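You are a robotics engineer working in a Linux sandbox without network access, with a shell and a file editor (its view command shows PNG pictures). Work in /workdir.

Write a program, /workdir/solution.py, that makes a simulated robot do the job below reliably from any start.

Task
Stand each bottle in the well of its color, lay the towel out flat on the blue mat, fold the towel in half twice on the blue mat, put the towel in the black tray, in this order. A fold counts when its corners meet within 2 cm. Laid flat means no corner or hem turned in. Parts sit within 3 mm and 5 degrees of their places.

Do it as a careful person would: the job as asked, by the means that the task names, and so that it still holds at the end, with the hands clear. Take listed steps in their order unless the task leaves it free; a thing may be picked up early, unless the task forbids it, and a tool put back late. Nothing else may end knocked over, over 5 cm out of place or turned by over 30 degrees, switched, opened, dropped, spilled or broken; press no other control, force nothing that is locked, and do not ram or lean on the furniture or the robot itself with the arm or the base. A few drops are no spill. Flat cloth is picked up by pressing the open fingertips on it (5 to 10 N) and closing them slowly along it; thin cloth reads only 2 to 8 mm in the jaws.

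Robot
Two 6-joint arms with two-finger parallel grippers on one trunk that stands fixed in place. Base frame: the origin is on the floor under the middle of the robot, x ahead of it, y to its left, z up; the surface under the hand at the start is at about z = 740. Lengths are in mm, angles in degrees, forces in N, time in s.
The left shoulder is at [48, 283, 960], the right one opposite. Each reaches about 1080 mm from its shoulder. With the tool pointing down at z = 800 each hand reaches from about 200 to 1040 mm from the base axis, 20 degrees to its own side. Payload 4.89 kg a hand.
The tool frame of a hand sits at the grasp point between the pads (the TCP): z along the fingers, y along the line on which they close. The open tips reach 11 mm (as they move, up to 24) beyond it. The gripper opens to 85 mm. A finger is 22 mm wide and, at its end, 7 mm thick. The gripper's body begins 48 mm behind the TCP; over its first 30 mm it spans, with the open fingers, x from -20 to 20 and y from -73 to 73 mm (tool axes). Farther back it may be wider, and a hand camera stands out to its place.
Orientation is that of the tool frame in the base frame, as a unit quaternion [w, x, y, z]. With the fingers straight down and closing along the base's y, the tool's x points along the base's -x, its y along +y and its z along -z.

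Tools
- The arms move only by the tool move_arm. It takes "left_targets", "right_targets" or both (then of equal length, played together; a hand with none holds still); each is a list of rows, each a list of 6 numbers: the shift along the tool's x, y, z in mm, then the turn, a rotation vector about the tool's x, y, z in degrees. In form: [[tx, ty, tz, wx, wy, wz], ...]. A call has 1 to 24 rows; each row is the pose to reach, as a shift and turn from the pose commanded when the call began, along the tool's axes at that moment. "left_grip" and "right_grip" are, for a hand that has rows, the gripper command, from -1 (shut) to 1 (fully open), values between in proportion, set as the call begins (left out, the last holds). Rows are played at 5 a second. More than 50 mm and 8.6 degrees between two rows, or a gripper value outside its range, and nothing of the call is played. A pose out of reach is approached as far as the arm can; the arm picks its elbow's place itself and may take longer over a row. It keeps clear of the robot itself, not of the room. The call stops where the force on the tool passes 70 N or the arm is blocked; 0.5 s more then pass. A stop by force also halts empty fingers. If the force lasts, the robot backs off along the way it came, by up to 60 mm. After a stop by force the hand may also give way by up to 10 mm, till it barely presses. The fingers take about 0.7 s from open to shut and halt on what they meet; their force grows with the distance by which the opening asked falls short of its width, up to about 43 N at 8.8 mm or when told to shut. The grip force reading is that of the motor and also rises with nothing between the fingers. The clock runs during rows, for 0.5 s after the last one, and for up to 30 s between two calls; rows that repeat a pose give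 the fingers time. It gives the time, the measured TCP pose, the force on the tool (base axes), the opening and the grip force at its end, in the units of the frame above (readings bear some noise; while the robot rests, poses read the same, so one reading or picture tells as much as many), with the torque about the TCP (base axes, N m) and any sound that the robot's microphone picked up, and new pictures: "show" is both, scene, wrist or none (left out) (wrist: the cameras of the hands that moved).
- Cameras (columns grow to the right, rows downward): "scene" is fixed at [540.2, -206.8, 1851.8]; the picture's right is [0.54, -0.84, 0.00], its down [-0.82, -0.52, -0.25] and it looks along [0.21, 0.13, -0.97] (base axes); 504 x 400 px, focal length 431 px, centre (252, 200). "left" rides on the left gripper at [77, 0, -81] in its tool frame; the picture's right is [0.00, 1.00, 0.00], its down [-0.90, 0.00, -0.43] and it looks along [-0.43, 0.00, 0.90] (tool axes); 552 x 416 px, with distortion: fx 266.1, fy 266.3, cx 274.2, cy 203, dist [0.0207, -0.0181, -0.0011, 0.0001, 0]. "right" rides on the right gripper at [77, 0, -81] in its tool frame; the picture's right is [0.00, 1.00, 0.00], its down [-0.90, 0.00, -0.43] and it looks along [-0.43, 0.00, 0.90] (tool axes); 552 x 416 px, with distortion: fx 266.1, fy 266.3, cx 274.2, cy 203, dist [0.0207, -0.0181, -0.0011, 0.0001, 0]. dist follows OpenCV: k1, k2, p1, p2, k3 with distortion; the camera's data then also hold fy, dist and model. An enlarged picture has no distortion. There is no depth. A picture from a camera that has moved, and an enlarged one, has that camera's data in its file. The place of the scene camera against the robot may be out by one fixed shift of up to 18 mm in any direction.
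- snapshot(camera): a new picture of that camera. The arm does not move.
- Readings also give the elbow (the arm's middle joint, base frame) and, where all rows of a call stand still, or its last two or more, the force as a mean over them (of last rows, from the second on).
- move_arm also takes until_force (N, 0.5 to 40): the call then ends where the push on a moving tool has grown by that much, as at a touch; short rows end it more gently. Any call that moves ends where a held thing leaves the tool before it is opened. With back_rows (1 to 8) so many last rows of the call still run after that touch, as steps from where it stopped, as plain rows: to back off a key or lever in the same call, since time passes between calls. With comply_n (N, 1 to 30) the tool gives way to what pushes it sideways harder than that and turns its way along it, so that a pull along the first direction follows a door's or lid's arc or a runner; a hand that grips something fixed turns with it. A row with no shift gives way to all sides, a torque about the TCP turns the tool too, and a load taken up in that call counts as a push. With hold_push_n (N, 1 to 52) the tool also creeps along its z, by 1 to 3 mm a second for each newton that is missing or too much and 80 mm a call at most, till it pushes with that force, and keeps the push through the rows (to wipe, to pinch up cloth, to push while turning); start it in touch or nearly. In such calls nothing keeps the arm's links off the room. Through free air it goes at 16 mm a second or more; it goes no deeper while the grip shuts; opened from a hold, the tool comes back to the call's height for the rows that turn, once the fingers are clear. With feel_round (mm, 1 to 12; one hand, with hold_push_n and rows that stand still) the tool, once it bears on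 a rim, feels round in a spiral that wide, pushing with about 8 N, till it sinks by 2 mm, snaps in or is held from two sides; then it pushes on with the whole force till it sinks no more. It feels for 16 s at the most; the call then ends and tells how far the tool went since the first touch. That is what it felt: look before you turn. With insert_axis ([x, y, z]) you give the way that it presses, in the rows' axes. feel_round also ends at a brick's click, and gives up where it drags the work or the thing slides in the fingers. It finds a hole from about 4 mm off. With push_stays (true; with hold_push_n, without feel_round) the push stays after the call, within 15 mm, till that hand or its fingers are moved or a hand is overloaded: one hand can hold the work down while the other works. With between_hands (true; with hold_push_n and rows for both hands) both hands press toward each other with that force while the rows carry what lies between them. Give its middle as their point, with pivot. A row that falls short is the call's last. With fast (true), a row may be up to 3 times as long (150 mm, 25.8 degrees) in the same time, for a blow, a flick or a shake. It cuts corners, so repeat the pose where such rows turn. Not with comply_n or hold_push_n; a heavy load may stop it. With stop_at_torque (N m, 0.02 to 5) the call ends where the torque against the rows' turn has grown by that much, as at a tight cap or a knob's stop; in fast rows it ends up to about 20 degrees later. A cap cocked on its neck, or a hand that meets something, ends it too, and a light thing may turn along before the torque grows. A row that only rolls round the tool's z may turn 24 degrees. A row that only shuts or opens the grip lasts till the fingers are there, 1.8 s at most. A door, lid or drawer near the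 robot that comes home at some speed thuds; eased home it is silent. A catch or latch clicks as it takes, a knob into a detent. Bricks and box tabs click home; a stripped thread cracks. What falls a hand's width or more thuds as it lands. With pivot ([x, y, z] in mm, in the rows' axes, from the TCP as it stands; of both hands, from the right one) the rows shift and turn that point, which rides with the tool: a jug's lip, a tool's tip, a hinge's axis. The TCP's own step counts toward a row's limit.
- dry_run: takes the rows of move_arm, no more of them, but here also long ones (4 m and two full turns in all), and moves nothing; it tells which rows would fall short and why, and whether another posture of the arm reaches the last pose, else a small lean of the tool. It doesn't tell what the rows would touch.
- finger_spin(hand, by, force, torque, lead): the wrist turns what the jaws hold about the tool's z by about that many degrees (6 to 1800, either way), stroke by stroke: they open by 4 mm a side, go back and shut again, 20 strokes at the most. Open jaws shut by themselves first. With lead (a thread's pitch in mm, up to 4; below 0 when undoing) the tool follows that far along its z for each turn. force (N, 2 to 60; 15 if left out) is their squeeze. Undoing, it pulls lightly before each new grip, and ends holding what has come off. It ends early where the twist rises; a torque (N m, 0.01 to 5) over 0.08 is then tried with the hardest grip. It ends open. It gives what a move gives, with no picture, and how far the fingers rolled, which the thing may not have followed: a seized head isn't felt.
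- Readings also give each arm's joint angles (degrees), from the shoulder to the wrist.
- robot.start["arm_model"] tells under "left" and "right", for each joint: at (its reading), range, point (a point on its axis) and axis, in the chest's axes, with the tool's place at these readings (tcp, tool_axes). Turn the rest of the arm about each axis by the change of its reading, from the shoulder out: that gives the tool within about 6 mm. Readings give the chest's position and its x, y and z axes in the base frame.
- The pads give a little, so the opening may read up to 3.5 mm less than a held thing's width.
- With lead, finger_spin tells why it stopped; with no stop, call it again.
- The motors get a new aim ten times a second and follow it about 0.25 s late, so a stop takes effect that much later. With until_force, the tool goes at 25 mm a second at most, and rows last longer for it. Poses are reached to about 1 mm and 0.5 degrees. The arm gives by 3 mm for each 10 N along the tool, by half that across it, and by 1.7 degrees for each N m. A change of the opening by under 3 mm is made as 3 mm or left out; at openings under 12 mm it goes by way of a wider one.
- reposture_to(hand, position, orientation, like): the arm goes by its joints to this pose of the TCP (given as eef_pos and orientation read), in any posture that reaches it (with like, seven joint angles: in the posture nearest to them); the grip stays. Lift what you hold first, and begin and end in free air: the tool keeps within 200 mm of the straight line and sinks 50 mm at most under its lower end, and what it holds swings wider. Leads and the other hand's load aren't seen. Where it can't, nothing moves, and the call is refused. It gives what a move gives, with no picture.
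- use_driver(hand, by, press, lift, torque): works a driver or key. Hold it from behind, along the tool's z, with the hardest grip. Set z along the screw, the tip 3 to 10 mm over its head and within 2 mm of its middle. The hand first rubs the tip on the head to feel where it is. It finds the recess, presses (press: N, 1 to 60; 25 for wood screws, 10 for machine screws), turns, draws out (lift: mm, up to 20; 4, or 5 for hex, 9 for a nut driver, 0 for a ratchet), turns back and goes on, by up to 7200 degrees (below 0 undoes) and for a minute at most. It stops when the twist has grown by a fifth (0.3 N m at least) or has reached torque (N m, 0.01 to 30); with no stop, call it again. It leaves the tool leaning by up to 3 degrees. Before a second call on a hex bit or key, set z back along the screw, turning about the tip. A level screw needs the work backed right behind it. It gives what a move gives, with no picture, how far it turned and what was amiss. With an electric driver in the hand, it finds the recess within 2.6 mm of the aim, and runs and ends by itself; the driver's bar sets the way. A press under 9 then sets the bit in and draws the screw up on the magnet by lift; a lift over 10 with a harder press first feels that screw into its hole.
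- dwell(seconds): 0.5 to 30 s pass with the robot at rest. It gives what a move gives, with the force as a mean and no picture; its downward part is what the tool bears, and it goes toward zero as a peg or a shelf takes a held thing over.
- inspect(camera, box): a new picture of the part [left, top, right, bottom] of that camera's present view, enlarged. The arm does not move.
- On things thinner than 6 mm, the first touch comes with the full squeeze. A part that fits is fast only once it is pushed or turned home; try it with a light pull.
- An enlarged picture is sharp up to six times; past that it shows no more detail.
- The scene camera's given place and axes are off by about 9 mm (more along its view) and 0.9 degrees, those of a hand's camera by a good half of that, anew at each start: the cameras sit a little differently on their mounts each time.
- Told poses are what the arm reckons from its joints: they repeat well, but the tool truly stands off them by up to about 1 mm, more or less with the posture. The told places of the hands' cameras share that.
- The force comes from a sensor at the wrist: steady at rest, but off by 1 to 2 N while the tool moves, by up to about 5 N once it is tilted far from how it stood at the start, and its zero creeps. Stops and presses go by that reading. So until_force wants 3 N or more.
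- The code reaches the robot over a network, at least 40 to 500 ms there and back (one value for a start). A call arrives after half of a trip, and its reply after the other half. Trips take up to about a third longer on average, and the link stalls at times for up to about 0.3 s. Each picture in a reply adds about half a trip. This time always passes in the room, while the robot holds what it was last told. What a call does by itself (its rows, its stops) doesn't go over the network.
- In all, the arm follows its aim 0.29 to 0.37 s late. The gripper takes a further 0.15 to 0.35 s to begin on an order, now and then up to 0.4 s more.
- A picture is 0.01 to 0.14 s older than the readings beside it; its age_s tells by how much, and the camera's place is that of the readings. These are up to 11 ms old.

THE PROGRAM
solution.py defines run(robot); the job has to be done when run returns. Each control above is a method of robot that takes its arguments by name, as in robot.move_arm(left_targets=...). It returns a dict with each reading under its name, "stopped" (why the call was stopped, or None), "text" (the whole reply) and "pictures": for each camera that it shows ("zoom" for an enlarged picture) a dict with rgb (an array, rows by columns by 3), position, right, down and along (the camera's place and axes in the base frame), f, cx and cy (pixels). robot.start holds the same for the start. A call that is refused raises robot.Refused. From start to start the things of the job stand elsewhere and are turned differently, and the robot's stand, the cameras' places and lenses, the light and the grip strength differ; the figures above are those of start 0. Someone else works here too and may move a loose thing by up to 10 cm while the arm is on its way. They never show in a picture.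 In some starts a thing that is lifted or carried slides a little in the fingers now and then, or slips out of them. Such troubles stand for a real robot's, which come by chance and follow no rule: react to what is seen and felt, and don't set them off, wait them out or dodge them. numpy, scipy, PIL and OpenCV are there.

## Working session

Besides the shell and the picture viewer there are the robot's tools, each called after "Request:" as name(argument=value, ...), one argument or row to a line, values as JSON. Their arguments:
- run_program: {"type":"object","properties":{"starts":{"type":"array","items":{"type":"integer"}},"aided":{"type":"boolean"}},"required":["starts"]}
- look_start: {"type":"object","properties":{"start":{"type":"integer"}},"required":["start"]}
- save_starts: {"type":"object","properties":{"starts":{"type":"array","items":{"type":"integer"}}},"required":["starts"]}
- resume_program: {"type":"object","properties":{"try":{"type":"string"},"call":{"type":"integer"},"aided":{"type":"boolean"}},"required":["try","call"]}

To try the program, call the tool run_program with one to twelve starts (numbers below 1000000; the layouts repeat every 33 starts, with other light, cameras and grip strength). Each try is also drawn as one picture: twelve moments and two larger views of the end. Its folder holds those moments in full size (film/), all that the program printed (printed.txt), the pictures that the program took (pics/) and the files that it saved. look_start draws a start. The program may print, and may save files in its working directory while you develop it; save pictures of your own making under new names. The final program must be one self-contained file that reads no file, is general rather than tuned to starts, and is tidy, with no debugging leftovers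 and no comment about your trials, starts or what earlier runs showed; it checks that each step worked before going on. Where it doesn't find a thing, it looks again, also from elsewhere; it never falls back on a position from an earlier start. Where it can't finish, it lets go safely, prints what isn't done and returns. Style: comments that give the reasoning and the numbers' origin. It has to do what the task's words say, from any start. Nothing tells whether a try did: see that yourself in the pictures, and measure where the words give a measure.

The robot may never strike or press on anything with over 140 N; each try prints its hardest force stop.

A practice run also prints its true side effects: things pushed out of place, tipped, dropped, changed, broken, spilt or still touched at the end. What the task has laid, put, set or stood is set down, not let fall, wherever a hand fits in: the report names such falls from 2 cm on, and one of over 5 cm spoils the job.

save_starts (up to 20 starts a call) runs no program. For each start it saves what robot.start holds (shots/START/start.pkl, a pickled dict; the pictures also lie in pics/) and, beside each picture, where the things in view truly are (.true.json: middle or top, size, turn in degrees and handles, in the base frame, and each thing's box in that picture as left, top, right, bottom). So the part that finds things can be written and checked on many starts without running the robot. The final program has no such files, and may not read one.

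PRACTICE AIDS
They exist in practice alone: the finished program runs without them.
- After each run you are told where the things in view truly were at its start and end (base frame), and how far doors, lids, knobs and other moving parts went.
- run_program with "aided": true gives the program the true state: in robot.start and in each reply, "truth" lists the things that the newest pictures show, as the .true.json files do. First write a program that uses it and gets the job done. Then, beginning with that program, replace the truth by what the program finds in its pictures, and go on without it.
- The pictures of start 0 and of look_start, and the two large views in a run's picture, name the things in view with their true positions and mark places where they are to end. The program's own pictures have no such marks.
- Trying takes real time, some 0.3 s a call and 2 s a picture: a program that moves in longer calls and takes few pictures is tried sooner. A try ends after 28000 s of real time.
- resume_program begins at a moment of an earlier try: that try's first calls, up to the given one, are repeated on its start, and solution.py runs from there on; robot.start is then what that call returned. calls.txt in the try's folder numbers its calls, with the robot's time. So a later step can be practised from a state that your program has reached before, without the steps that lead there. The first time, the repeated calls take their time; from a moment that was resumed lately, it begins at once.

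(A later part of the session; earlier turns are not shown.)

```bash
cd /workdir/dev; cat parts/60_cloth.py; cat parts/80_fold.py
```

```text
# ---------------------------------------------------------------- handling cloth

class Spoiled(Exception):
    """The towel is not as the next move needs it: it has to be put down and looked at anew."""


# Cloth buckles readily along its threads but badly on the bias. So a corner is pinched square to a
# hem: FLAP is left between that hem and the outer finger, END between the other and their middle.
PINCH, FLAP, END = 48.0, 9.0, 14.0
DEEP = FLAP + PINCH / 2
NEAR, ASIDE = -170.0, 12.0      # place of the flat towel's near hem from the mat's middle: away from the caddy


def edge_pose(xy, z, inward, tilt, width):
    """The same with the tips leaned `inward` and their lowest edges on `xy`."""
    return tip_pose(xy + inward * FINGER_HALF * np.cos(np.radians(tilt)), z, heading(inward), tilt, width)


class Cloth:
    """Looking at the towel, and what the hands can do to it."""

    PUSH = 8.0     # the task advises 5 to 10 N for pinching up cloth

    def __init__(self, bench):
        self.bench, self.body = bench, bench.body
        self.holding = set()
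        self.misses = 0     # looks in a row that found no towel
        self.last = None    # what the last one found
        self.unmoved = False

    @property
    def mat(self):
        return self.bench.poses["mat"][:2]

    # ---- looking

    def allowed(self, xy):
        bench = self.bench
        on_table = (xy[..., 0] > bench.near_edge + 4) & (xy[..., 0] < self.mat[0] + MAT_SIZE[0] / 2 + 25)
        return (on_table | bench.inside("tray", TRAY_SIZE, xy, 40)) & ~bench.inside("caddy", CADDY_SIZE, xy, 15)

    def outline(self, view, about=None, margin=60.0, z=MAT_Z + 2 * LAYER):
        """The towel in a view: near the points `about`, or anywhere on the table."""
        if about is None:
            about = self.mat + [[-200, -600], [220, 650]]
        about = np.reshape(about, (-1, 2))
        return Outline(view, about.min(0) - margin, about.max(0) + margin, self.allowed, z)

    def look(self):
        """The whole towel, from the scene camera, or from a hand where that does not show it all."""
        self.bench.park([hand for hand in HANDS if hand not in self.holding], rest=1)
        whole = self.body.view("scene")
        rough = self.outline(whole)
        about = rough.points if rough else self.mat + [[-200, -250], [200, 550]]
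        frame = grid(*np.stack([about.min(0) - 40, about.max(0) + 40], 1))
        best = self.outline(self.body.close_up(whole, at_height(frame, MAT_Z)), about)
        if not self.holding and not (best and best.open_share() > 0.9 and best.centre[1] < self.mat[1] + 250):
            best = self.look_closer(best)
        self.misses = 0 if best else self.misses + 1
        if not best:
            raise (Spoiled if self.misses < 3 else GiveUp)("the towel was not found")
        noted(best)  #DEV
        self.unmoved = bool(self.last) and max(self.last.gap(point) for point in best.points[::20]) < 8
        self.last = best
        return best

    def look_closer(self, best):
        for spot in ([best.centre] if best else []) + [self.mat + [0, y] for y in (0, 380, -380)]:
            hand = "left" if spot[1] > self.mat[1] - 100 else "right"
            self.bench.park([other for other in HANDS if other != hand])
            outline = self.outline(self.bench.look_from({hand: (spot[0] + 10, spot[1], 1060, 0)})[hand])
            if outline and (outline.open_share() > 0.9 or not best or outline.area > best.area):
                best = outline
            if best and best.open_share() > 0.8:
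                break
        return best

    def corner_seen(self, hand, corner, within):
        """A corner as the hand's camera shows it now, or None."""
        outline = self.outline(self.body.view(hand), corner.point + 30 * corner.inward, 100)
        near = [c for c in outline.corners if dist(c.point, corner.point) < within and c.inward @ corner.inward > 0.7]
        seen = min(near, key=lambda c: dist(c.point, corner.point) - 20 * c.score, default=None)
        log("near look", hand, corner.point, corner.score, "->", seen and (seen.point, round(seen.angle), round(seen.score, 2)))  #DEV
        return seen

    def doubt(self):
        """A hand's camera does not show the towel where it was. That calls for a new look at the
        whole of it; but if the last such look found it unmoved, that is trusted."""
        log("doubt", self.unmoved)  #DEV
        if not self.unmoved:
            raise Spoiled("the towel has been moved")

    def confirm(self, hand, points):
        """Makes sure, just before the fingers go to it, that the outline still runs through these points."""
        outline = self.outline(self.body.view(hand), points, 100)
        log("confirm", np.array([outline.gap(point) for point in points]))  #DEV
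        if max(outline.gap(point) for point in points) > 18:
            self.doubt()

    def confirm_under(self, hand, point):
        if not self.outline(self.body.view(hand), point[:2], 100).covers(point[:2]):
            self.doubt()

    def overhangs(self, outline):
        return np.sum(outline.points[:, 0] < self.bench.near_edge + 12) > 150

    # ---- planning

    def fits(self, hand, pose, width):
        """Gap round the hand at this pose; negative if it cannot come down there."""
        arm = self.body.arms[hand]
        if not (arm.reaches(pose) and arm.reaches(pose.backed(70))):
            return -1.0
        return self.bench.clearance(pose.point + hand_points(width) @ pose.axes.T)

    def best_touch(self, hand, options, width):
        """The best pose for pressing the fingertips on the cloth, and its option; None if there is
        none. An option is a spot, a yaw, a cost, and the turn that the roll joint must have left."""
        best, best_cost = None, np.inf
        for option, tilt in itertools.product(options, (0, 12, -12, 24, -24, 36, -36)):
            xy, yaw, cost, turn = option[:4]
            pose = tip_pose(xy, float(self.bench.surface_z(xy)) + LAYER, yaw, tilt, width)
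            room = self.fits(hand, pose, width) if cost + abs(tilt) < best_cost else -1.0
            if room > 5:
                roll = self.body.arms[hand].posture(pose)[3]
                total = cost + abs(tilt) + 4 * max(0, 20 - room) + 4 * max(0, abs(roll - turn) - 130) + abs(roll) / 20
                if total < best_cost:
                    best, best_cost = (pose, option), total
        return best

    def touch_pose(self, hand, xy, width):
        """A pose for pressing on this spot at any yaw, or None."""
        best = self.best_touch(hand, [(xy, yaw, 0, 0) for yaw in range(-150, 180, 30)], width)
        return best and best[0]

    # ---- doing

    def approach(self, poses, width, look=True, above=70):
        """Brings the fingers above these poses, from where the cameras show what they will meet."""
        if self.bench.travel({hand: pose.backed(above) for hand, pose in poses.items()}, height=920.0,
                             widths=dict.fromkeys(poses, width), rest=1, show="wrist" if look else None):
            raise Spoiled("the hand did not get to the towel")

    def press(self, hands, push):
        """Lets the fingertips creep down till they all press with about this force."""
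        for _ in range(5):
            self.body.stay(hands, rows=4, hold_push_n=push)
            if all(-self.body.force(hand) @ self.body.pose(hand).axes[:, 2] > 0.7 * push for hand in hands):
                return
        raise Spoiled("the fingers found nothing to press on")

    def touch(self, poses, push):
        """Comes down along the fingers, which leaves the cloth where it is, and presses."""
        if self.body.move({hand: [pose.backed(by) for by in (55, 15, 2)] for hand, pose in poses.items()}, step=20, rest=1):
            raise Spoiled("the hand was stopped on its way down")
        self.press(list(poses), push)

    def pinch(self, poses, width, lag=0):
        """Closes the pressing fingers bit by bit: they go no deeper while they shut, yet their
        tips move out by up to 6 mm, and the push has to follow. The left hand may `lag` some bits behind."""
        self.touch(poses, self.PUSH)
        self.holding |= set(poses)
        bits = int(np.ceil(width / 14))
        for bit in range(1, bits + lag + 1):
            left = {hand: bits - bit + lag * (hand == "left") for hand in poses}
            self.body.stay(list(poses), hold_push_n=self.PUSH,
                           widths={hand: width * np.clip(n / bits, 0, 1) for hand, n in left.items()})
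        self.check_hold("the fingers closed on nothing")

    def check_hold(self, otherwise, least=0.7):
        """A pinch of cloth reads 1.2 mm or more; empty fingers read none."""
        if min(self.body.width(hand) for hand in self.holding) < least:
            raise Spoiled(otherwise)

    def carry(self, paths, **options):
        """Moves with the towel in hand, and makes sure that it is still there."""
        stopped = self.body.move(paths, **options)
        if stopped and "until_force" not in options:
            raise Spoiled(stopped)
        self.check_hold("the towel slipped from the fingers")
        return stopped

    def span(self):
        return dist(*(self.body.pose(hand).tip for hand in HANDS))

    def pull_taut(self, apart):
        """Draws the hands toward these poses till the towel pulls. Returns their distance, less the
        8 mm that they run on while the stop takes effect."""
        taut = self.carry(apart, step=4, until_force=3.5)
        log("span", self.span() - 8, taut)  #DEV
        if not taut:
            raise Spoiled("the towel never came taut")
        return self.span() - 8

    def let_go(self, hands, width=45.0):
        self.body.stay(hands, rows=2, widths=dict.fromkeys(hands, width))
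        self.withdraw(hands)

    def release(self, hands, outward, width, then=()):
        """Lets go of an edge that has been laid down. The hands move `outward` as they open, so
        that the inner fingers stay put and don't rub the top layer. They may `then` go on through
        stations (way outward, height) to tip over what they held."""
        held = {hand: self.body.pose(hand) for hand in hands}
        self.body.move({hand: pose.shifted(at_height((width / 2 - 8) * outward, 3.0)) for hand, pose in held.items()},
                       step=6, rest=2, widths=dict.fromkeys(hands, width))
        peek(self.body, "opened")  #DEV
        if then:
            self.body.move({hand: [self.body.arms[hand].nearest(pose.shifted(at_height(-way * outward, MAT_Z + z - pose.tip[2]))) for way, z in then]
                            for hand, pose in held.items()}, step=8)
        self.withdraw(hands)

    def withdraw(self, hands, **options):
        self.holding -= set(hands)
        self.body.move({hand: [self.body.pose(hand).backed(by) for by in (30, 70)] for hand in hands}, step=20, **options)

    def wipe(self, strokes):
        """Presses the fingertips on the cloth and drags it along: hand -> (pose, shift).
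        Fingers that catch are stopped, and go on after they have eased off."""
        self.touch({hand: pose for hand, (pose, _) in strokes.items()}, self.PUSH)
        goals = {hand: self.body.pose(hand).shifted(at_height(shift, 0.0)) for hand, (_, shift) in strokes.items()}
        for _ in range(5):
            if not self.body.move({hand: goal.raised_to(self.body.pose(hand).point[2]) for hand, goal in goals.items()},
                                  step=7, rest=1, hold_push_n=self.PUSH, until_force=25.0):
                break
            self.press(list(strokes), self.PUSH)
        self.body.move({hand: self.body.pose(hand).shifted(15 * UP) for hand in strokes}, step=10)

    def shifted_tips(self, shift):
        """The holding hands with their fingertips shifted alike, leaned anew where reach wants it."""
        poses = {hand: self.body.pose(hand).shifted(shift) for hand in HANDS if hand in self.holding}
        for hand, pose in poses.items():
            arm = self.body.arms[hand]
            if not arm.reaches(pose, spare=25):
                poses[hand] = arm.leaning(pose.tip, arm.coordinates(self.body.pose(hand))[6])
        return poses

    def put_down(self, on_mat=False):
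        """Lets down whatever the hands may still hold, and frees them. The opening does not
        prove a hand empty, so none opens before it is down."""
        hands = [hand for hand in HANDS if hand in self.holding]
        if not hands:
            return
        tips = np.array([self.body.pose(hand).tip for hand in hands])
        middle, below = tips.mean(0), at_height(tips, MAT_Z + 20)
        if on_mat or middle[2] > MAT_Z + 150 or self.bench.clearance(below) < 45 or below[:, 0].min() < self.bench.near_edge + 30:
            self.bench.park([hand for hand in HANDS if hand not in hands])
            high = max(middle[2], 1000.0 if len(hands) == 2 else 1150.0)    # from one hand it hangs longer
            way = [at_height(middle, high), at_height(self.mat + [40, 100], high), at_height(self.mat + [-90, 100], MAT_Z + 20)]
        else:
            way = [at_height(middle, min(middle[2], MAT_Z + 20))]
        for point in way:       # one call each, as a call ends where the towel leaves a hand
            for _ in range(2):
                now = np.mean([self.body.pose(hand).tip for hand in hands], axis=0)
                if dist(now, point) > 8:
                    self.body.move(self.shifted_tips(point - now), step=30)
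        self.let_go(hands)
# ---------------------------------------------------------------- step 3: the two folds

AHEAD, LEFTWARD = np.eye(2)


def fills(outline, size, under, over):
    """Whether the outline is a full rectangle of about this size. Layers that lie 20 mm
    apart make it 10 mm larger, or as much smaller where the fold has not been laid flat."""
    excess = outline.extents() - size
    log("fills", excess.min(0), np.median(excess, 0), excess.max(0), outline.box()[1] - size, round(outline.area / np.prod(size), 3))  #DEV
    return bool((excess > -np.array(under)).all() and (excess < over).all() and outline.area > 0.88 * np.prod(size))


class FirstFold:
    """Pinched up at both ends of its short middle line and lifted, the towel hangs in two equal
    halves, and is laid down like a sheet. Its corners are never touched. It is laid so that its
    near end juts out over the table's edge, where the fingers can take both layers by their faces."""

    JUT = 18.0          # twice as much droops and doubles up in the fingers
    NEAR_INSET, FAR_INSET = 10.0, 22.0     # of the leaning fingers' lowest edges, their near ones
    BIAS = 2.0          # toward the upper half, which gains twice that when the pinches open
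    # A wide pinch, or two at once, can buckle the cloth into two ridges; a narrow one raises a
    # single ridge, which the second hand then finds between its fingers.
    WIDTH, LAG = 41.0, 2
    # Stations of the pinches: way still to go to the left, height over the mat, swing of the hands.
    # 176 mm hang down; a draw half as long again pulls the lower half taut.
    WAY = ((270, 215, 0), (245, 170, 0), (135, 75, -12), (60, 28, -12), (0, 13, -12))

    def __init__(self, cloth):
        self.cloth, self.bench, self.body = cloth, cloth.bench, cloth.body

    def is_done(self, outline):
        on_table = TOWEL_SIZE[0] - self.JUT - 4
        return self.cloth.overhangs(outline) and fills(outline, np.array([on_table, TOWEL_SIZE[1] / 2]), (12, 16), (10, 12))

    def grips(self, near, far, tilt):
        along = unit(far - near)
        spots = {"right": far - self.FAR_INSET * along, "left": near + self.NEAR_INSET * along}
        return {hand: edge_pose(spots[hand] - self.BIAS * left_of(along), MAT_Z + LAYER, along, tilt, self.WIDTH) for hand in HANDS}

    def lean(self, near, far):
        """How far the right hand has to lean to reach the far hem. The left one leans as much,
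        or the wrists would come too near each other."""
        for tilt in range(12, 50, 2):
            if all(self.cloth.fits(hand, pose, self.WIDTH) > 5 for hand, pose in self.grips(near, far, tilt).items()):
                log("tilt", tilt)  #DEV
                return tilt
        raise Spoiled("the far hem is out of reach")

    def hem_middle(self, hand, middle, outward):
        """The middle of a long hem as this hand's camera shows it."""
        inner = middle - 35 * outward
        outline = self.cloth.outline(self.body.view(hand), inner, 260)
        sides = outline and [outline.side_at(inner, way * left_of(outward), 15) for way in (-1, 1)]
        hem = outline and [outline.side_at(inner + way * 70 * left_of(outward), outward, 25) for way in (-1, 1)]
        log("hem middle", hand, middle, sides, hem)  #DEV
        if outline and all(point is not None for point in sides + hem):
            seen = np.mean(sides, 0) + outward * ((np.mean(hem, 0) - inner) @ outward)
            if dist(seen, middle) < 12:
                return seen
        self.cloth.doubt()
        return middle

    def course(self, turn, stations):
        """The hands' ways when they turn the line between them back by `turn` and carry the near
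        one through the stations (point, swing about that line). A hand that would fall short
        swings as much less or more as it takes."""
        poses = {hand: self.body.pose(hand) for hand in HANDS}
        near = poses["left"].tip
        square, paths = rotation(-turn * UP), {hand: [] for hand in HANDS}
        for (hand, pose), (point, wanted) in itertools.product(poses.items(), stations):
            tip = point + at_height(square @ (pose.tip - near), 0.0)
            options = [Pose.with_tip(tip, rotation([wanted + more, 0, 0]) @ square @ pose.axes) for more in sorted(around(50, 2), key=abs)]
            step = next((option for option in options if self.body.arms[hand].reaches(option)), None)
            if step is None:
                raise Spoiled("the fold is out of reach")
            paths[hand].append(step)
        log("swing", {h: [round(float(np.degrees(np.arcsin(p.axes[1, 2])))) for p in path] for h, path in paths.items()})  #DEV
        return paths

    def place(self):
        """The y of the halved towel's middle: where both hands reach alike, yet on the mat, and so far
        from the bottles that the right hand's camera passes them in the second fold."""
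        return float(np.clip(max(0.0, self.bench.poses["caddy"][1] + 320), *(self.cloth.mat[1] + np.array([-112, 112]))))

    def run(self, outline):
        near_right, far_right, far_left, near_left = (corner.point for corner in outline.four_corners())
        near, far = (near_right + near_left) / 2, (far_right + far_left) / 2
        self.cloth.approach(self.grips(near, far, self.lean(near, far)), self.WIDTH, above=140)
        along = unit(far - near)
        near, far = self.hem_middle("left", near, -along), self.hem_middle("right", far, along)
        self.cloth.pinch(self.grips(near, far, self.lean(near, far)), self.WIDTH, self.LAG)
        shot(self.body, "pinched")  #DEV

        along, tip = unit(far - near), self.body.pose("left").tip
        x = self.bench.near_edge - self.JUT + (tip[:2] - near) @ along
        y = self.place() + TOWEL_SIZE[1] / 4 - 18
        stations = [(at_height(tip[:2] - 30 * AHEAD, MAT_Z + 110), 0)] + [
            (np.array([x, y - back, MAT_Z + z]), swing) for back, z, swing in self.WAY]
        paths = self.course(heading(along), stations)
        self.cloth.carry({hand: path[:2] for hand, path in paths.items()}, step=22, rest=4)
        peek(self.body, "hanging")  #DEV
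        self.cloth.carry({hand: path[2:] for hand, path in paths.items()}, step=16, rest=1)
        peek(self.body, "down")  #DEV
        self.cloth.release(HANDS, LEFTWARD, 30.0, then=((-12, 20), (-36, 22)))


class SecondFold:
    """Both hands take the end that juts out, and carry it over to the far end."""

    PITCH = 72.0        # of the fingers from the vertical when they take the end
    TOE_IN = 16.0       # keeps the wrists apart
    INSET = 18.0        # of the fingers' middles from the sides
    HIGH, SHORT, WIDE = 14.0, 9.0, 60.0

    def __init__(self, cloth):
        self.cloth, self.bench, self.body = cloth, cloth.bench, cloth.body

    @staticmethod
    def is_done(outline):
        """The four corners now lie at the far right, and the top one must not be turned up."""
        turn = outline.box()[0][2]
        log("shade", outline.shade_at(outline.box_corners()[1], polar(turn + 90), -polar(turn)))  #DEV
        return (fills(outline, TOWEL_SIZE / 2, (14, 18), (16, 14)) and abs(turn) < 20
                and outline.shade_at(outline.box_corners()[1], polar(turn + 90), -polar(turn)) > 0.9)

    def pose(self, hand, tip, pitch):
        """With the camera on the outside. A hand that would fall short leans forward."""
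        for more in range(0, 30, 2):
            axes = rotation([0, 90 - pitch - more, 0]) @ rotation(-SIDE[hand] * self.TOE_IN * UP) @ tool_axes(-90 * SIDE[hand], 90, 0)
            pose = Pose.with_tip(np.array(tip, float), axes)
            if self.body.arms[hand].reaches(pose):
                break
        if more: log("lean", hand, pitch + more)  #DEV
        return pose

    def run(self, outline):
        edge, middle = self.bench.near_edge, outline.centre[1]
        ys = {hand: outline.side_at(np.array([edge + 25, middle]), SIDE[hand] * LEFTWARD)[1] - SIDE[hand] * self.INSET for hand in HANDS}
        far = {hand: outline.side_at(np.array([edge + 150, (2 * ys[hand] + middle) / 3]), AHEAD, 20)[0] for hand in HANDS}
        skew = np.mean([outline.side_at(np.array([far[hand] - 20, middle]), SIDE[hand] * LEFTWARD)[1] - ys[hand] for hand in HANDS])
        log("ys", ys, "far", far, "skew", skew)  #DEV

        def at_edge(*stations):
            return {hand: [self.pose(hand, (edge + x, ys[hand], TABLE_Z + z), pitch) for x, z, pitch in stations] for hand in HANDS}

        # The fingers reach 14 mm farther shut than open; they are to end 5 mm short of the table.
        self.bench.travel({hand: path[0] for hand, path in at_edge((-35, 90, 45)).items()}, height=900.0,
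                          widths=dict.fromkeys(HANDS, OPEN), rest=1, show="wrist")
        for hand in HANDS:
            self.cloth.confirm(hand, [[far[hand], ys[hand]], [edge + 25, ys[hand] + SIDE[hand] * self.INSET]])
        if self.body.move(at_edge((-27, -4, self.PITCH), (7, -4, self.PITCH)), step=15, rest=1):
            raise Spoiled("the hands did not get to the towel's end")
        self.body.move(at_edge((-1, 3, self.PITCH)), widths=dict.fromkeys(HANDS, 45.0))
        self.cloth.holding |= set(HANDS)
        self.body.move(at_edge((-5, 3, self.PITCH)), rest=3, widths=dict.fromkeys(HANDS, 0.0))
        peek(self.body, "gripped")  #DEV
        self.cloth.check_hold("the fingers did not get both layers", 1.5)

        def over(*stations):
            """Through stations given in arm's lengths from the middle line; the bend there takes up some cloth."""
            paths = {}
            for hand in HANDS:
                line = far[hand] - TOWEL_SIZE[0] / 2
                length = line - (edge - 5) - self.SHORT
                paths[hand] = [self.pose(hand, (line + share * length, ys[hand] + skew * (share + 1) / 2, MAT_Z + z), pitch)
                               for share, z, pitch in stations]
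            return paths

        self.cloth.carry(over((-0.88, 42, 50), (-0.5, 82, 25), (0, 98, 0), (0.5, 75, -10)), step=14)
        self.cloth.carry(over((0.85, 35, -10), (1, self.HIGH, -10)), step=10, rest=2)
        peek(self.body, "down")  #DEV
        self.cloth.release(HANDS, AHEAD, self.WIDE)
```

```bash
cd /workdir/dev; cat parts/35_cloth_vision.py; cat parts/75_hem.py; ls /workdir/runs | tail -15; cat ed.py
```

```text
# ---------------------------------------------------------------- seeing the towel

TOWEL_SIZE = np.array([296.0, 396.0])   # measured lying flat; the stripes run the long way
LAYER = 1.2                             # thickness of the cloth, by feel
TOWEL_RGB = (212.0, 200.0, 170.0)
STRIPE_INSET = 15.0                     # the outer stripes run 11.5 and 18.5 mm from the long hems


def is_beige(rgb, camera):
    """The towel's ground: its red is 1.06 of its green and 1.25 of its blue. The arms, which the scene
    camera sees, are greyer; but so is the towel from near by in bright light, down to 1.09."""
    red, green, blue = np.moveaxis(rgb, -1, 0)
    least = 1.13 if camera == "scene" else 1.05
    return (red > 0.96 * green) & (red < 1.2 * green) & (red > least * blue) & (red < 1.55 * blue) & (red > 70)


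def is_pale(rgb):
    """The mat's and the table's red is 0.7 of their green: this limit lies half way to the
    towel's, and so marks a blurred hem in its middle."""
    return (rgb[..., 0] > 0.93 * rgb[..., 1]) & (rgb[..., 0] > 48)


class Corner(NamedTuple):
    point: np.ndarray
    inward: np.ndarray      # halves its angle
    hem: np.ndarray         # along the side that has a stripe beside it: the long hem
    angle: float
    score: float            # 1 if it looks like one of the towel's own corners, 0 if not at all

    @property
    def across(self):
        """Square to the long hem, into the cloth."""
        return left_of(self.hem) * np.sign(cross(self.hem, self.inward))

    @property
    def short_hem(self):
        return 2 * (self.inward @ self.hem) * self.inward - self.hem


class Outline:
    """The towel as one view shows it from above, on a grid of millimetres from `low` to `high`.
    `allowed` tells where it can lie: the floor, the caddy and the card are beige too."""

    def __init__(self, view, low, high, allowed, z):
        self.view, self.low, self.z, self.allowed = view, np.floor(low), z, allowed
        xy = np.stack(np.meshgrid(*[np.arange(a, b) for a, b in zip(self.low, high)]), -1)
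        colors = view.color_at(at_height(xy, z))
        colors[view.burnt_at(at_height(xy, z))] = TOWEL_RGB
        usable = allowed(xy) & (view.label_at(at_height(xy, z)) != UNSEEN)
        sure = cv2.morphologyEx((is_beige(colors, view.camera) & usable).astype(np.uint8), cv2.MORPH_OPEN, disc(3))
        self.beige = is_pale(colors) & usable & (cv2.dilate(sure, disc(13)) > 0)
        # The stripes are as blue as the mat and 6 mm wide: closing the gaps takes them in.
        count, parts = cv2.connectedComponents(cv2.morphologyEx(self.beige.astype(np.uint8), cv2.MORPH_CLOSE, disc(13)))
        # What else is pale on the table has no stripes.
        sizes = np.minimum(np.bincount(parts[sure > 0], minlength=count),
                           30 * np.bincount(parts[colors[..., 2] > colors[..., 0]], minlength=count))
        sizes[0] = 0
        self.points, self.corners, self.area = np.zeros((0, 2)), [], 0.0
        if sizes.max() > 1000:
            contour = max(cv2.findContours((parts == sizes.argmax()).astype(np.uint8), cv2.RETR_EXTERNAL,
                                           cv2.CHAIN_APPROX_NONE)[0], key=len)
            self._trace(contour[:, 0].astype(float) + self.low)

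    def _trace(self, points):
        """Spaces the outline's points evenly, anticlockwise, and finds its corners."""
        points = sum(np.roll(points, k, 0) for k in range(-2, 3)) / 5
        signed = cross(points, np.roll(points, -1, 0)).sum() / 2
        points = points if signed > 0 else points[::-1]
        lengths = np.r_[0, np.cumsum(np.linalg.norm(np.diff(points, axis=0), axis=1))]
        points = np.stack([np.interp(np.arange(lengths[-1]), lengths, c) for c in points.T], 1)
        self.normals = -left_of(unit(np.roll(points, -4, 0) - np.roll(points, 4, 0)))
        self.points, self.area = points + 0.5 * self.normals, abs(signed) + len(points) / 2
        self.centre = (points.min(0) + points.max(0)) / 2
        ahead, behind = unit(np.roll(points, -24, 0) - points), unit(np.roll(points, 24, 0) - points)
        angles = np.degrees(np.arctan2(cross(ahead, behind), (ahead * behind).sum(1))) % 360
        sharpest = np.min([np.roll(angles, k) for k in range(-22, 23)], 0)
        self.corners = [self._corner(i) for i in np.flatnonzero((angles == sharpest) & (angles < 140))]

    def _corner(self, index):
        tip = self.points[index]
        sides = [self.points.take(index + way * np.arange(5, 36), 0, mode="wrap") for way in (1, -1)]
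        a, b = (unit(side[-12:].mean(0) - side[:12].mean(0)) for side in sides)
        angle = np.degrees(np.arctan2(cross(a, b), a @ b)) % 360
        if not 30 < angle < 150:
            return Corner(tip, unit(sides[0][-1] + sides[1][-1] - 2 * tip), a, angle, 0.0)
        meeting = sides[0].mean(0) + a * cross(sides[1].mean(0) - sides[0].mean(0), b) / cross(a, b)
        blunt = dist(meeting, tip)
        score, hem, _ = max((self._striped(meeting, a, b), a, 0), (self._striped(meeting, b, a), b, 1), key=lambda s: s[0])
        score *= np.interp(abs(angle - 90), [15, 45], [1, 0.3]) * np.interp(blunt, [5, 14], [1, 0.3])
        return Corner(meeting if blunt < 6 else tip, unit(a + b), hem, angle, float(score))

    def _beige_share(self, points):
        u, v = np.rint(points - self.low).astype(int).T
        return self.beige[v.clip(0, len(self.beige) - 1), u.clip(0, self.beige.shape[1] - 1)].mean()

    def _striped(self, corner, hem, other):
        """How well the cloth shows a stripe at its proper distance from this side of a corner."""
        def beige(insets):
            spots = grid(np.arange(7, 42, 2), insets)
            return self._beige_share(corner + other * (spots[:, 1:] / abs(cross(hem, other))) + hem * spots[:, :1])

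        return max(beige([inset - 7]) * (1 - beige([inset])) * beige([inset + 9, inset + 18])
                   for inset in STRIPE_INSET + around(5, 1))

    def stripe_runs_on(self, corner):
        """How much of a corner's stripe still shows 110 to 190 mm on, from 0 to 1."""
        steps = np.arange(110, 190, 2.0)[:, None]
        lines = [corner.point + corner.across * (STRIPE_INSET + shift) + steps * turned(corner.hem, turn)
                 for shift, turn in grid(around(8, 2), around(10, 1))]
        return max((1 - self._beige_share(line)) * self._beige_share(line + 12 * corner.across)
                   * self._beige_share(line - 8 * corner.across) for line in lines)

    def shade_at(self, corner, hem, across):
        """Least brightness of the plain strip outside the stripe near a corner, as a share of that
        farther along. A flap that lies on top shades it by a sixth; the weave alone by a twentieth.
        The first 16 mm are left out, where the ends of the lower layers may show."""
        def line(shift, turn, steps):
            return corner + across * shift + steps[:, None] * turned(hem, turn)

        shift, turn = min(grid(np.arange(8, 32), around(8, 1)), key=lambda stripe: sum(
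            self._beige_share(line(stripe[0] + side, stripe[1], np.arange(10, 50))) for side in (-2, 0, 2)))
        strip = sum(self.view.color_at(at_height(line(shift - side, turn, np.arange(16, 60)), self.z)).sum(-1)
                    for side in (6, 7, 8))
        return strip[:18].min() / np.median(strip[16:])

    def __bool__(self):
        return bool(self.area > 2500)

    def open_share(self):
        """Share of the outline that borders on the bare table or mat, or runs along the table's edge,
        and is not cut short by something in the way."""
        beyond = [self.points + self.normals * out for out in (5, 12)]
        labels = [self.view.label_at(at_height(points, self.z)) for points in beyond]
        return float((np.isin(labels, (TABLE, MAT)).any(0) | (~self.allowed(beyond[0]) & (self.normals[:, 0] < -0.7))).mean())

    def gap(self, point):
        """Distance of a point from the outline."""
        return np.linalg.norm(self.points - point, axis=1).min() if self else np.inf

    def extreme(self, direction):
        return self.points[np.argmax(self.points @ direction)]

    def corner_near(self, point, within):
        near = [corner for corner in self.corners if dist(corner.point, point) < within]
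        return min(near, key=lambda corner: dist(corner.point, point) - 15 * corner.score, default=None)

    def covers(self, point):
        return bool(self) and cv2.pointPolygonTest(self.points.astype(np.float32), tuple(map(float, point)), True) > -5

    def box(self):
        """The smallest rectangle round it: pose (x, y, turn within 45 degrees) and size."""
        turn = wrap(cv2.minAreaRect(self.points.astype(np.float32))[2], 90)
        points = turned(self.points, -turn)
        return np.r_[turned((points.min(0) + points.max(0)) / 2, turn), turn], np.ptp(points, axis=0)

    def extents(self):
        """Its extents along the two sides of that rectangle (columns), at 13 stations (rows)."""
        pose, size = self.box()
        points = local(self.points, pose)
        return np.array([[np.ptp(points[np.abs(points[:, 1 - k] - share * size[1 - k]) < 4, k]) for k in (0, 1)]
                         for share in np.linspace(-0.4, 0.4, 13)])

    def four_corners(self):
        """Near right, far right, far left, near left; those that are blunt score nothing."""
        found = []
        for outward in polar(self.box()[0][2] + np.array([-135, -45, 45, 135])):
            tip = self.extreme(outward)
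            found.append(self.corner_near(tip, 12) or Corner(tip, -outward, left_of(outward), 180.0, 0.0))
        return found

    def box_corners(self):
        """Those of the rectangle round it, in the same order."""
        pose, size = self.box()
        return placed(np.array([[-1, -1], [1, -1], [1, 1], [-1, 1]]) * size / 2, pose)

    def side_at(self, point, outward, half_length=10.0):
        """Where the outline crosses the ray from `point` in the direction `outward`."""
        offsets = self.points - point
        near = (np.abs(cross(outward, offsets)) < half_length) & (self.normals @ outward > 0.3) & (offsets @ outward > 0)
        return point + outward * np.median(offsets[near] @ outward) if near.any() else None
# ---------------------------------------------------------------- judging and finishing the flat towel

class Smoother:
    """Tells whether the towel lies flat, and draws it from the table's edge onto the mat."""

    def __init__(self, cloth):
        self.cloth, self.bench, self.body = cloth, cloth.bench, cloth.body

    @staticmethod
    def sides(corners):
        """Lengths of the right, far, left and near side, less what they are on a flat towel."""
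        return np.array([dist(corners[k].point, corners[(k + 1) % 4].point) - TOWEL_SIZE[k % 2] for k in range(4)])

    def is_open(self, outline):
        """All four corners show, and it lies on the mat: the rest can be wiped out."""
        corners = outline.four_corners()
        return (min(corner.score for corner in corners) > 0.5 and outline.area > 0.85 * TOWEL_SIZE.prod()
                and (np.abs(self.sides(corners)) < 40).all() and abs(outline.box()[0][2]) < 12
                and self.on_mat(outline))

    def is_flat(self, outline):
        """A corner or hem that is turned in takes away a sharp, striped corner or at least 15 mm
        of the towel's length or breadth. A smooth one measures 98 % of its area."""
        corners = outline.four_corners()
        return (self.is_open(outline) and min(corner.score for corner in corners) > 0.7
                and self.sides(corners).min() > -12 and (outline.extents() - TOWEL_SIZE).min() > -14
                and outline.area > 0.96 * TOWEL_SIZE.prod())

    @staticmethod
    def curls_under(outline):
        """A far corner that stands on its tip draws back from its place, and would fold in between the halves."""
        return any(dist(corner.point, proper) > 8 for corner, proper in zip(outline.four_corners()[1:3], outline.box_corners()[1:3]))

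    def on_mat(self, outline):
        return self.bench.inside("mat", MAT_SIZE, outline.points).all()

    def wants_drawing(self, outline):
        """It lies open, but not yet all on the mat."""
        return outline.box()[1][1] > 0.75 * TOWEL_SIZE[1] and (
            self.cloth.overhangs(outline) or outline.area > 0.93 * TOWEL_SIZE.prod() and not self.on_mat(outline))

    def draw_onto_mat(self, outline):
        """Presses the shut fingertips on the two far corners and slides them to their places. The
        fingers hold the cloth better than the mat does, and the rest of the towel trails behind."""
        far = {}
        for hand, corner, proper in zip(("right", "left"), outline.four_corners()[1:3], outline.box_corners()[1:3]):
            blunt = corner.score < 0.7 and dist(corner.point, proper) < 35
            far[hand] = (proper, np.array([32, 42])) if blunt else (corner.point, np.array([16, 24]))
        half = dist(far["left"][0], far["right"][0]) / 2
        strokes = {}
        for hand, (point, inset) in far.items():
            goal = self.cloth.mat + [NEAR + TOWEL_SIZE[0], ASIDE + SIDE[hand] * (half + 2)]
            best = self.cloth.best_touch(hand, [(goal - inset * [1, SIDE[hand]], yaw, 0, 0) for yaw in around(30, 30)], 0.0)
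            if not best:
                raise Spoiled("the far hem is out of reach")
            strokes[hand] = best[0].shifted(at_height(point - goal, 0.0)), goal - point
        log("wipe", [s for _, s in strokes.values()])  #DEV
        self.cloth.approach({hand: pose for hand, (pose, _) in strokes.items()}, 0.0)
        for hand, (pose, _) in strokes.items():
            self.cloth.confirm_under(hand, pose.tip)
        self.cloth.wipe(strokes)

    def turned_corners(self, outline):
        """Where an otherwise flat towel lacks a corner: its proper place, and the way inward."""
        if outline.area < 0.96 * TOWEL_SIZE.prod() or (outline.extents() - TOWEL_SIZE).min() < -14:
            return []
        corners = outline.four_corners()
        shortest = np.minimum(self.sides(corners), np.roll(self.sides(corners), 1))
        inward = polar(outline.box()[0][2] + np.array([45, 135, -135, -45]))
        return [(proper, way) for corner, proper, short, way in zip(corners, outline.box_corners(), shortest, inward)
                if corner.score <= 0.7 or short <= -12 and dist(corner.point, proper) > 12]

    def turn_back(self, outline):
        """The shut fingertips skim outward over a turned-up corner, which tips it back, and then
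        press out its crease; that runs about 17 mm from the tip. A corner that does not come
        out is turned under, and pressing would only fix it there."""
        for proper, inward in self.turned_corners(outline):
            hand = "left" if inward[1] < 0 else "right"
            crease, run_up = proper + 16 * inward, at_height(40 * inward, 0.0)
            best = self.cloth.best_touch(hand, [(crease, heading(inward) + turn, 0, 0) for turn in (90, -90)], 0.0)
            if not best:
                raise Spoiled("a turned corner is out of reach")
            start = best[0].shifted(run_up)
            self.bench.park([other for other in HANDS if other != hand])
            self.cloth.approach({hand: start}, 0.0)
            self.cloth.confirm_under(hand, start.tip)
            self.cloth.touch({hand: start}, 4.0)
            skimming = self.body.pose(hand).shifted(3 * UP)
            self.body.move({hand: [skimming, skimming.shifted(-run_up)]}, step=6, rest=1)
            self.cloth.withdraw([hand], rest=1, show="wrist")
            peek(self.body, "skimmed")  #DEV
            seen = self.cloth.corner_seen(hand, Corner(proper, inward, inward, 90.0, 0.0), 15)
            if seen and seen.score > 0.5:
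                self.cloth.touch({hand: best[0]}, 12.0)
                self.cloth.withdraw([hand])
091_start7
091_start8
091_start9
092_start21
092_start28
092_start32
092_start34
092_start35
092_start36
092_start37
092_start38
092_start39
092_start42
092_start43
092_start63
def sub(f,a,b,n=1):
    f='/workdir/dev/parts/'+f if '/' not in f else f
    s=open(f).read(); assert s.count(a)==n,(f,a,s.count(a)); open(f,'w').write(s.replace(a,b))
def between(f,a,b,new):
    f='/workdir/dev/parts/'+f if '/' not in f else f
    s=open(f).read(); assert s.count(a)==1,(f,a,s.count(a)); i=s.index(a); j=s.index(b,i) if b else len(s)
    open(f,'w').write(s[:i]+new+s[j:])
```

```bash
cd /workdir/runs/092_start37; ls | head; grep -n -E "== step|drawn|SPOILED|span|choices|expected" log.txt | cut -c1-170 | head -90
```

```text
bench.pkl
calls.txt
film
film.png
log.txt
pics
printed.txt
solution.py
v001.pkl
v002.pkl
262:== step open #106
279:drawn 384 1.0
298:drawn 399 0.22
318:drawn 400 1.0
337:drawn 439 0.5
347:SPOILED the fingers closed on nothing
354:== step open #176
371:drawn 389 0.03
390:drawn 405 0.57
403:SPOILED the fingers closed on nothing
410:== step open #218
427:drawn 407 0.44
446:drawn 406 0.12
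466:drawn 395 0.28
480:SPOILED stopped in row 3 (left hand): the held thing left the tool; the commanded pose is now the measured one
488:== step open #278
505:drawn 402 0.44
517:SPOILED the fingers closed on nothing
524:== step open #305
541:drawn 412 0.44
553:SPOILED the fingers closed on nothing
560:== step open #332
577:drawn 406 0.49
589:SPOILED the fingers closed on nothing
596:== step open #359
613:drawn 405 0.47
625:SPOILED the fingers closed on nothing
632:== step open #386
649:drawn 402 0.43
661:SPOILED the fingers closed on nothing
668:== step open #413
685:drawn 401 0.52
698:SPOILED stopped in row 3 (left hand): the held thing left the tool; the commanded pose is now the measured one
706:== step open #442
723:drawn 398 0.6
735:SPOILED the fingers closed on nothing
742:== step open #469
759:drawn 398 0.55
771:SPOILED the fingers closed on nothing
778:== step open #496
795:drawn 400 0.59
814:drawn 401 0.63
833:drawn 407 0.78
845:span 440.8193119064819 stopped in row 15 (left hand): the force on the tool changed by as much as was asked; the commanded pose now lies on the row's line, as far alo
846:expected 342.0
851:choices [(np.float64(1.06), 'right', array([839.9,  -6.9])), (np.float64(1.43), 'left', array([842.4, 153. ]))]
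865:span 342.8784137935212 stopped in row 7 (right hand): the force on the tool changed by as much as was asked; the commanded pose now lies on the row's line, as far alo
866:expected 342.0
878:== step draw #571
891:== step turn back #579
908:== step lay #591
923:span 357.12389729082696 stopped in row 6 (right hand): the force on the tool changed by as much as was asked; the commanded pose now lies on the row's line, as far al
924:expected 368.0
```

```bash
cd /workdir/dev; cat raw.py; ls /workdir/runs/092_start37/*.png /workdir/runs/092_start37/*.jpg 2>/dev/null | head -5; ls /workdir/runs/092_start37 | wc -l
```

```text
# raw.py run cols scale n n n ... [box=l,t,r,b]: the program's own pictures
import sys,pickle,numpy as np,cv2
a=[x for x in sys.argv[4:] if '=' not in x]; box=[x for x in sys.argv[4:] if '=' in x]
ims=[]
for n in a:
    run,n=n.split(':') if ':' in n else (sys.argv[1],n)
    run=run if 'start' in run else '%s_start%s'%tuple(run.split('s'))
    im=pickle.load(open(f'../runs/{run}/v{int(n):03d}.pkl','rb'))['picture']['rgb'][...,:3]
    if box: l,t,r,b=map(int,box[0][4:].split(',')); im=im[t:b,l:r]
    s=float(sys.argv[3]); im=cv2.resize(np.ascontiguousarray(im),None,fx=s,fy=s,interpolation=cv2.INTER_CUBIC)
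    if ims: im=cv2.resize(im,ims[0].shape[1::-1])
    cv2.putText(im,f'{run[:3]}s{run[9:]}:{n}',(3,12),0,0.42,(255,255,0),1); ims.append(im)
c=int(sys.argv[2])
while len(ims)%c: ims.append(np.zeros_like(ims[0]))
cv2.imwrite('../pics/m.png',np.vstack([np.hstack(ims[i:i+c]) for i in range(0,len(ims),c)])[...,::-1])
/workdir/runs/092_start37/film.png
180
```

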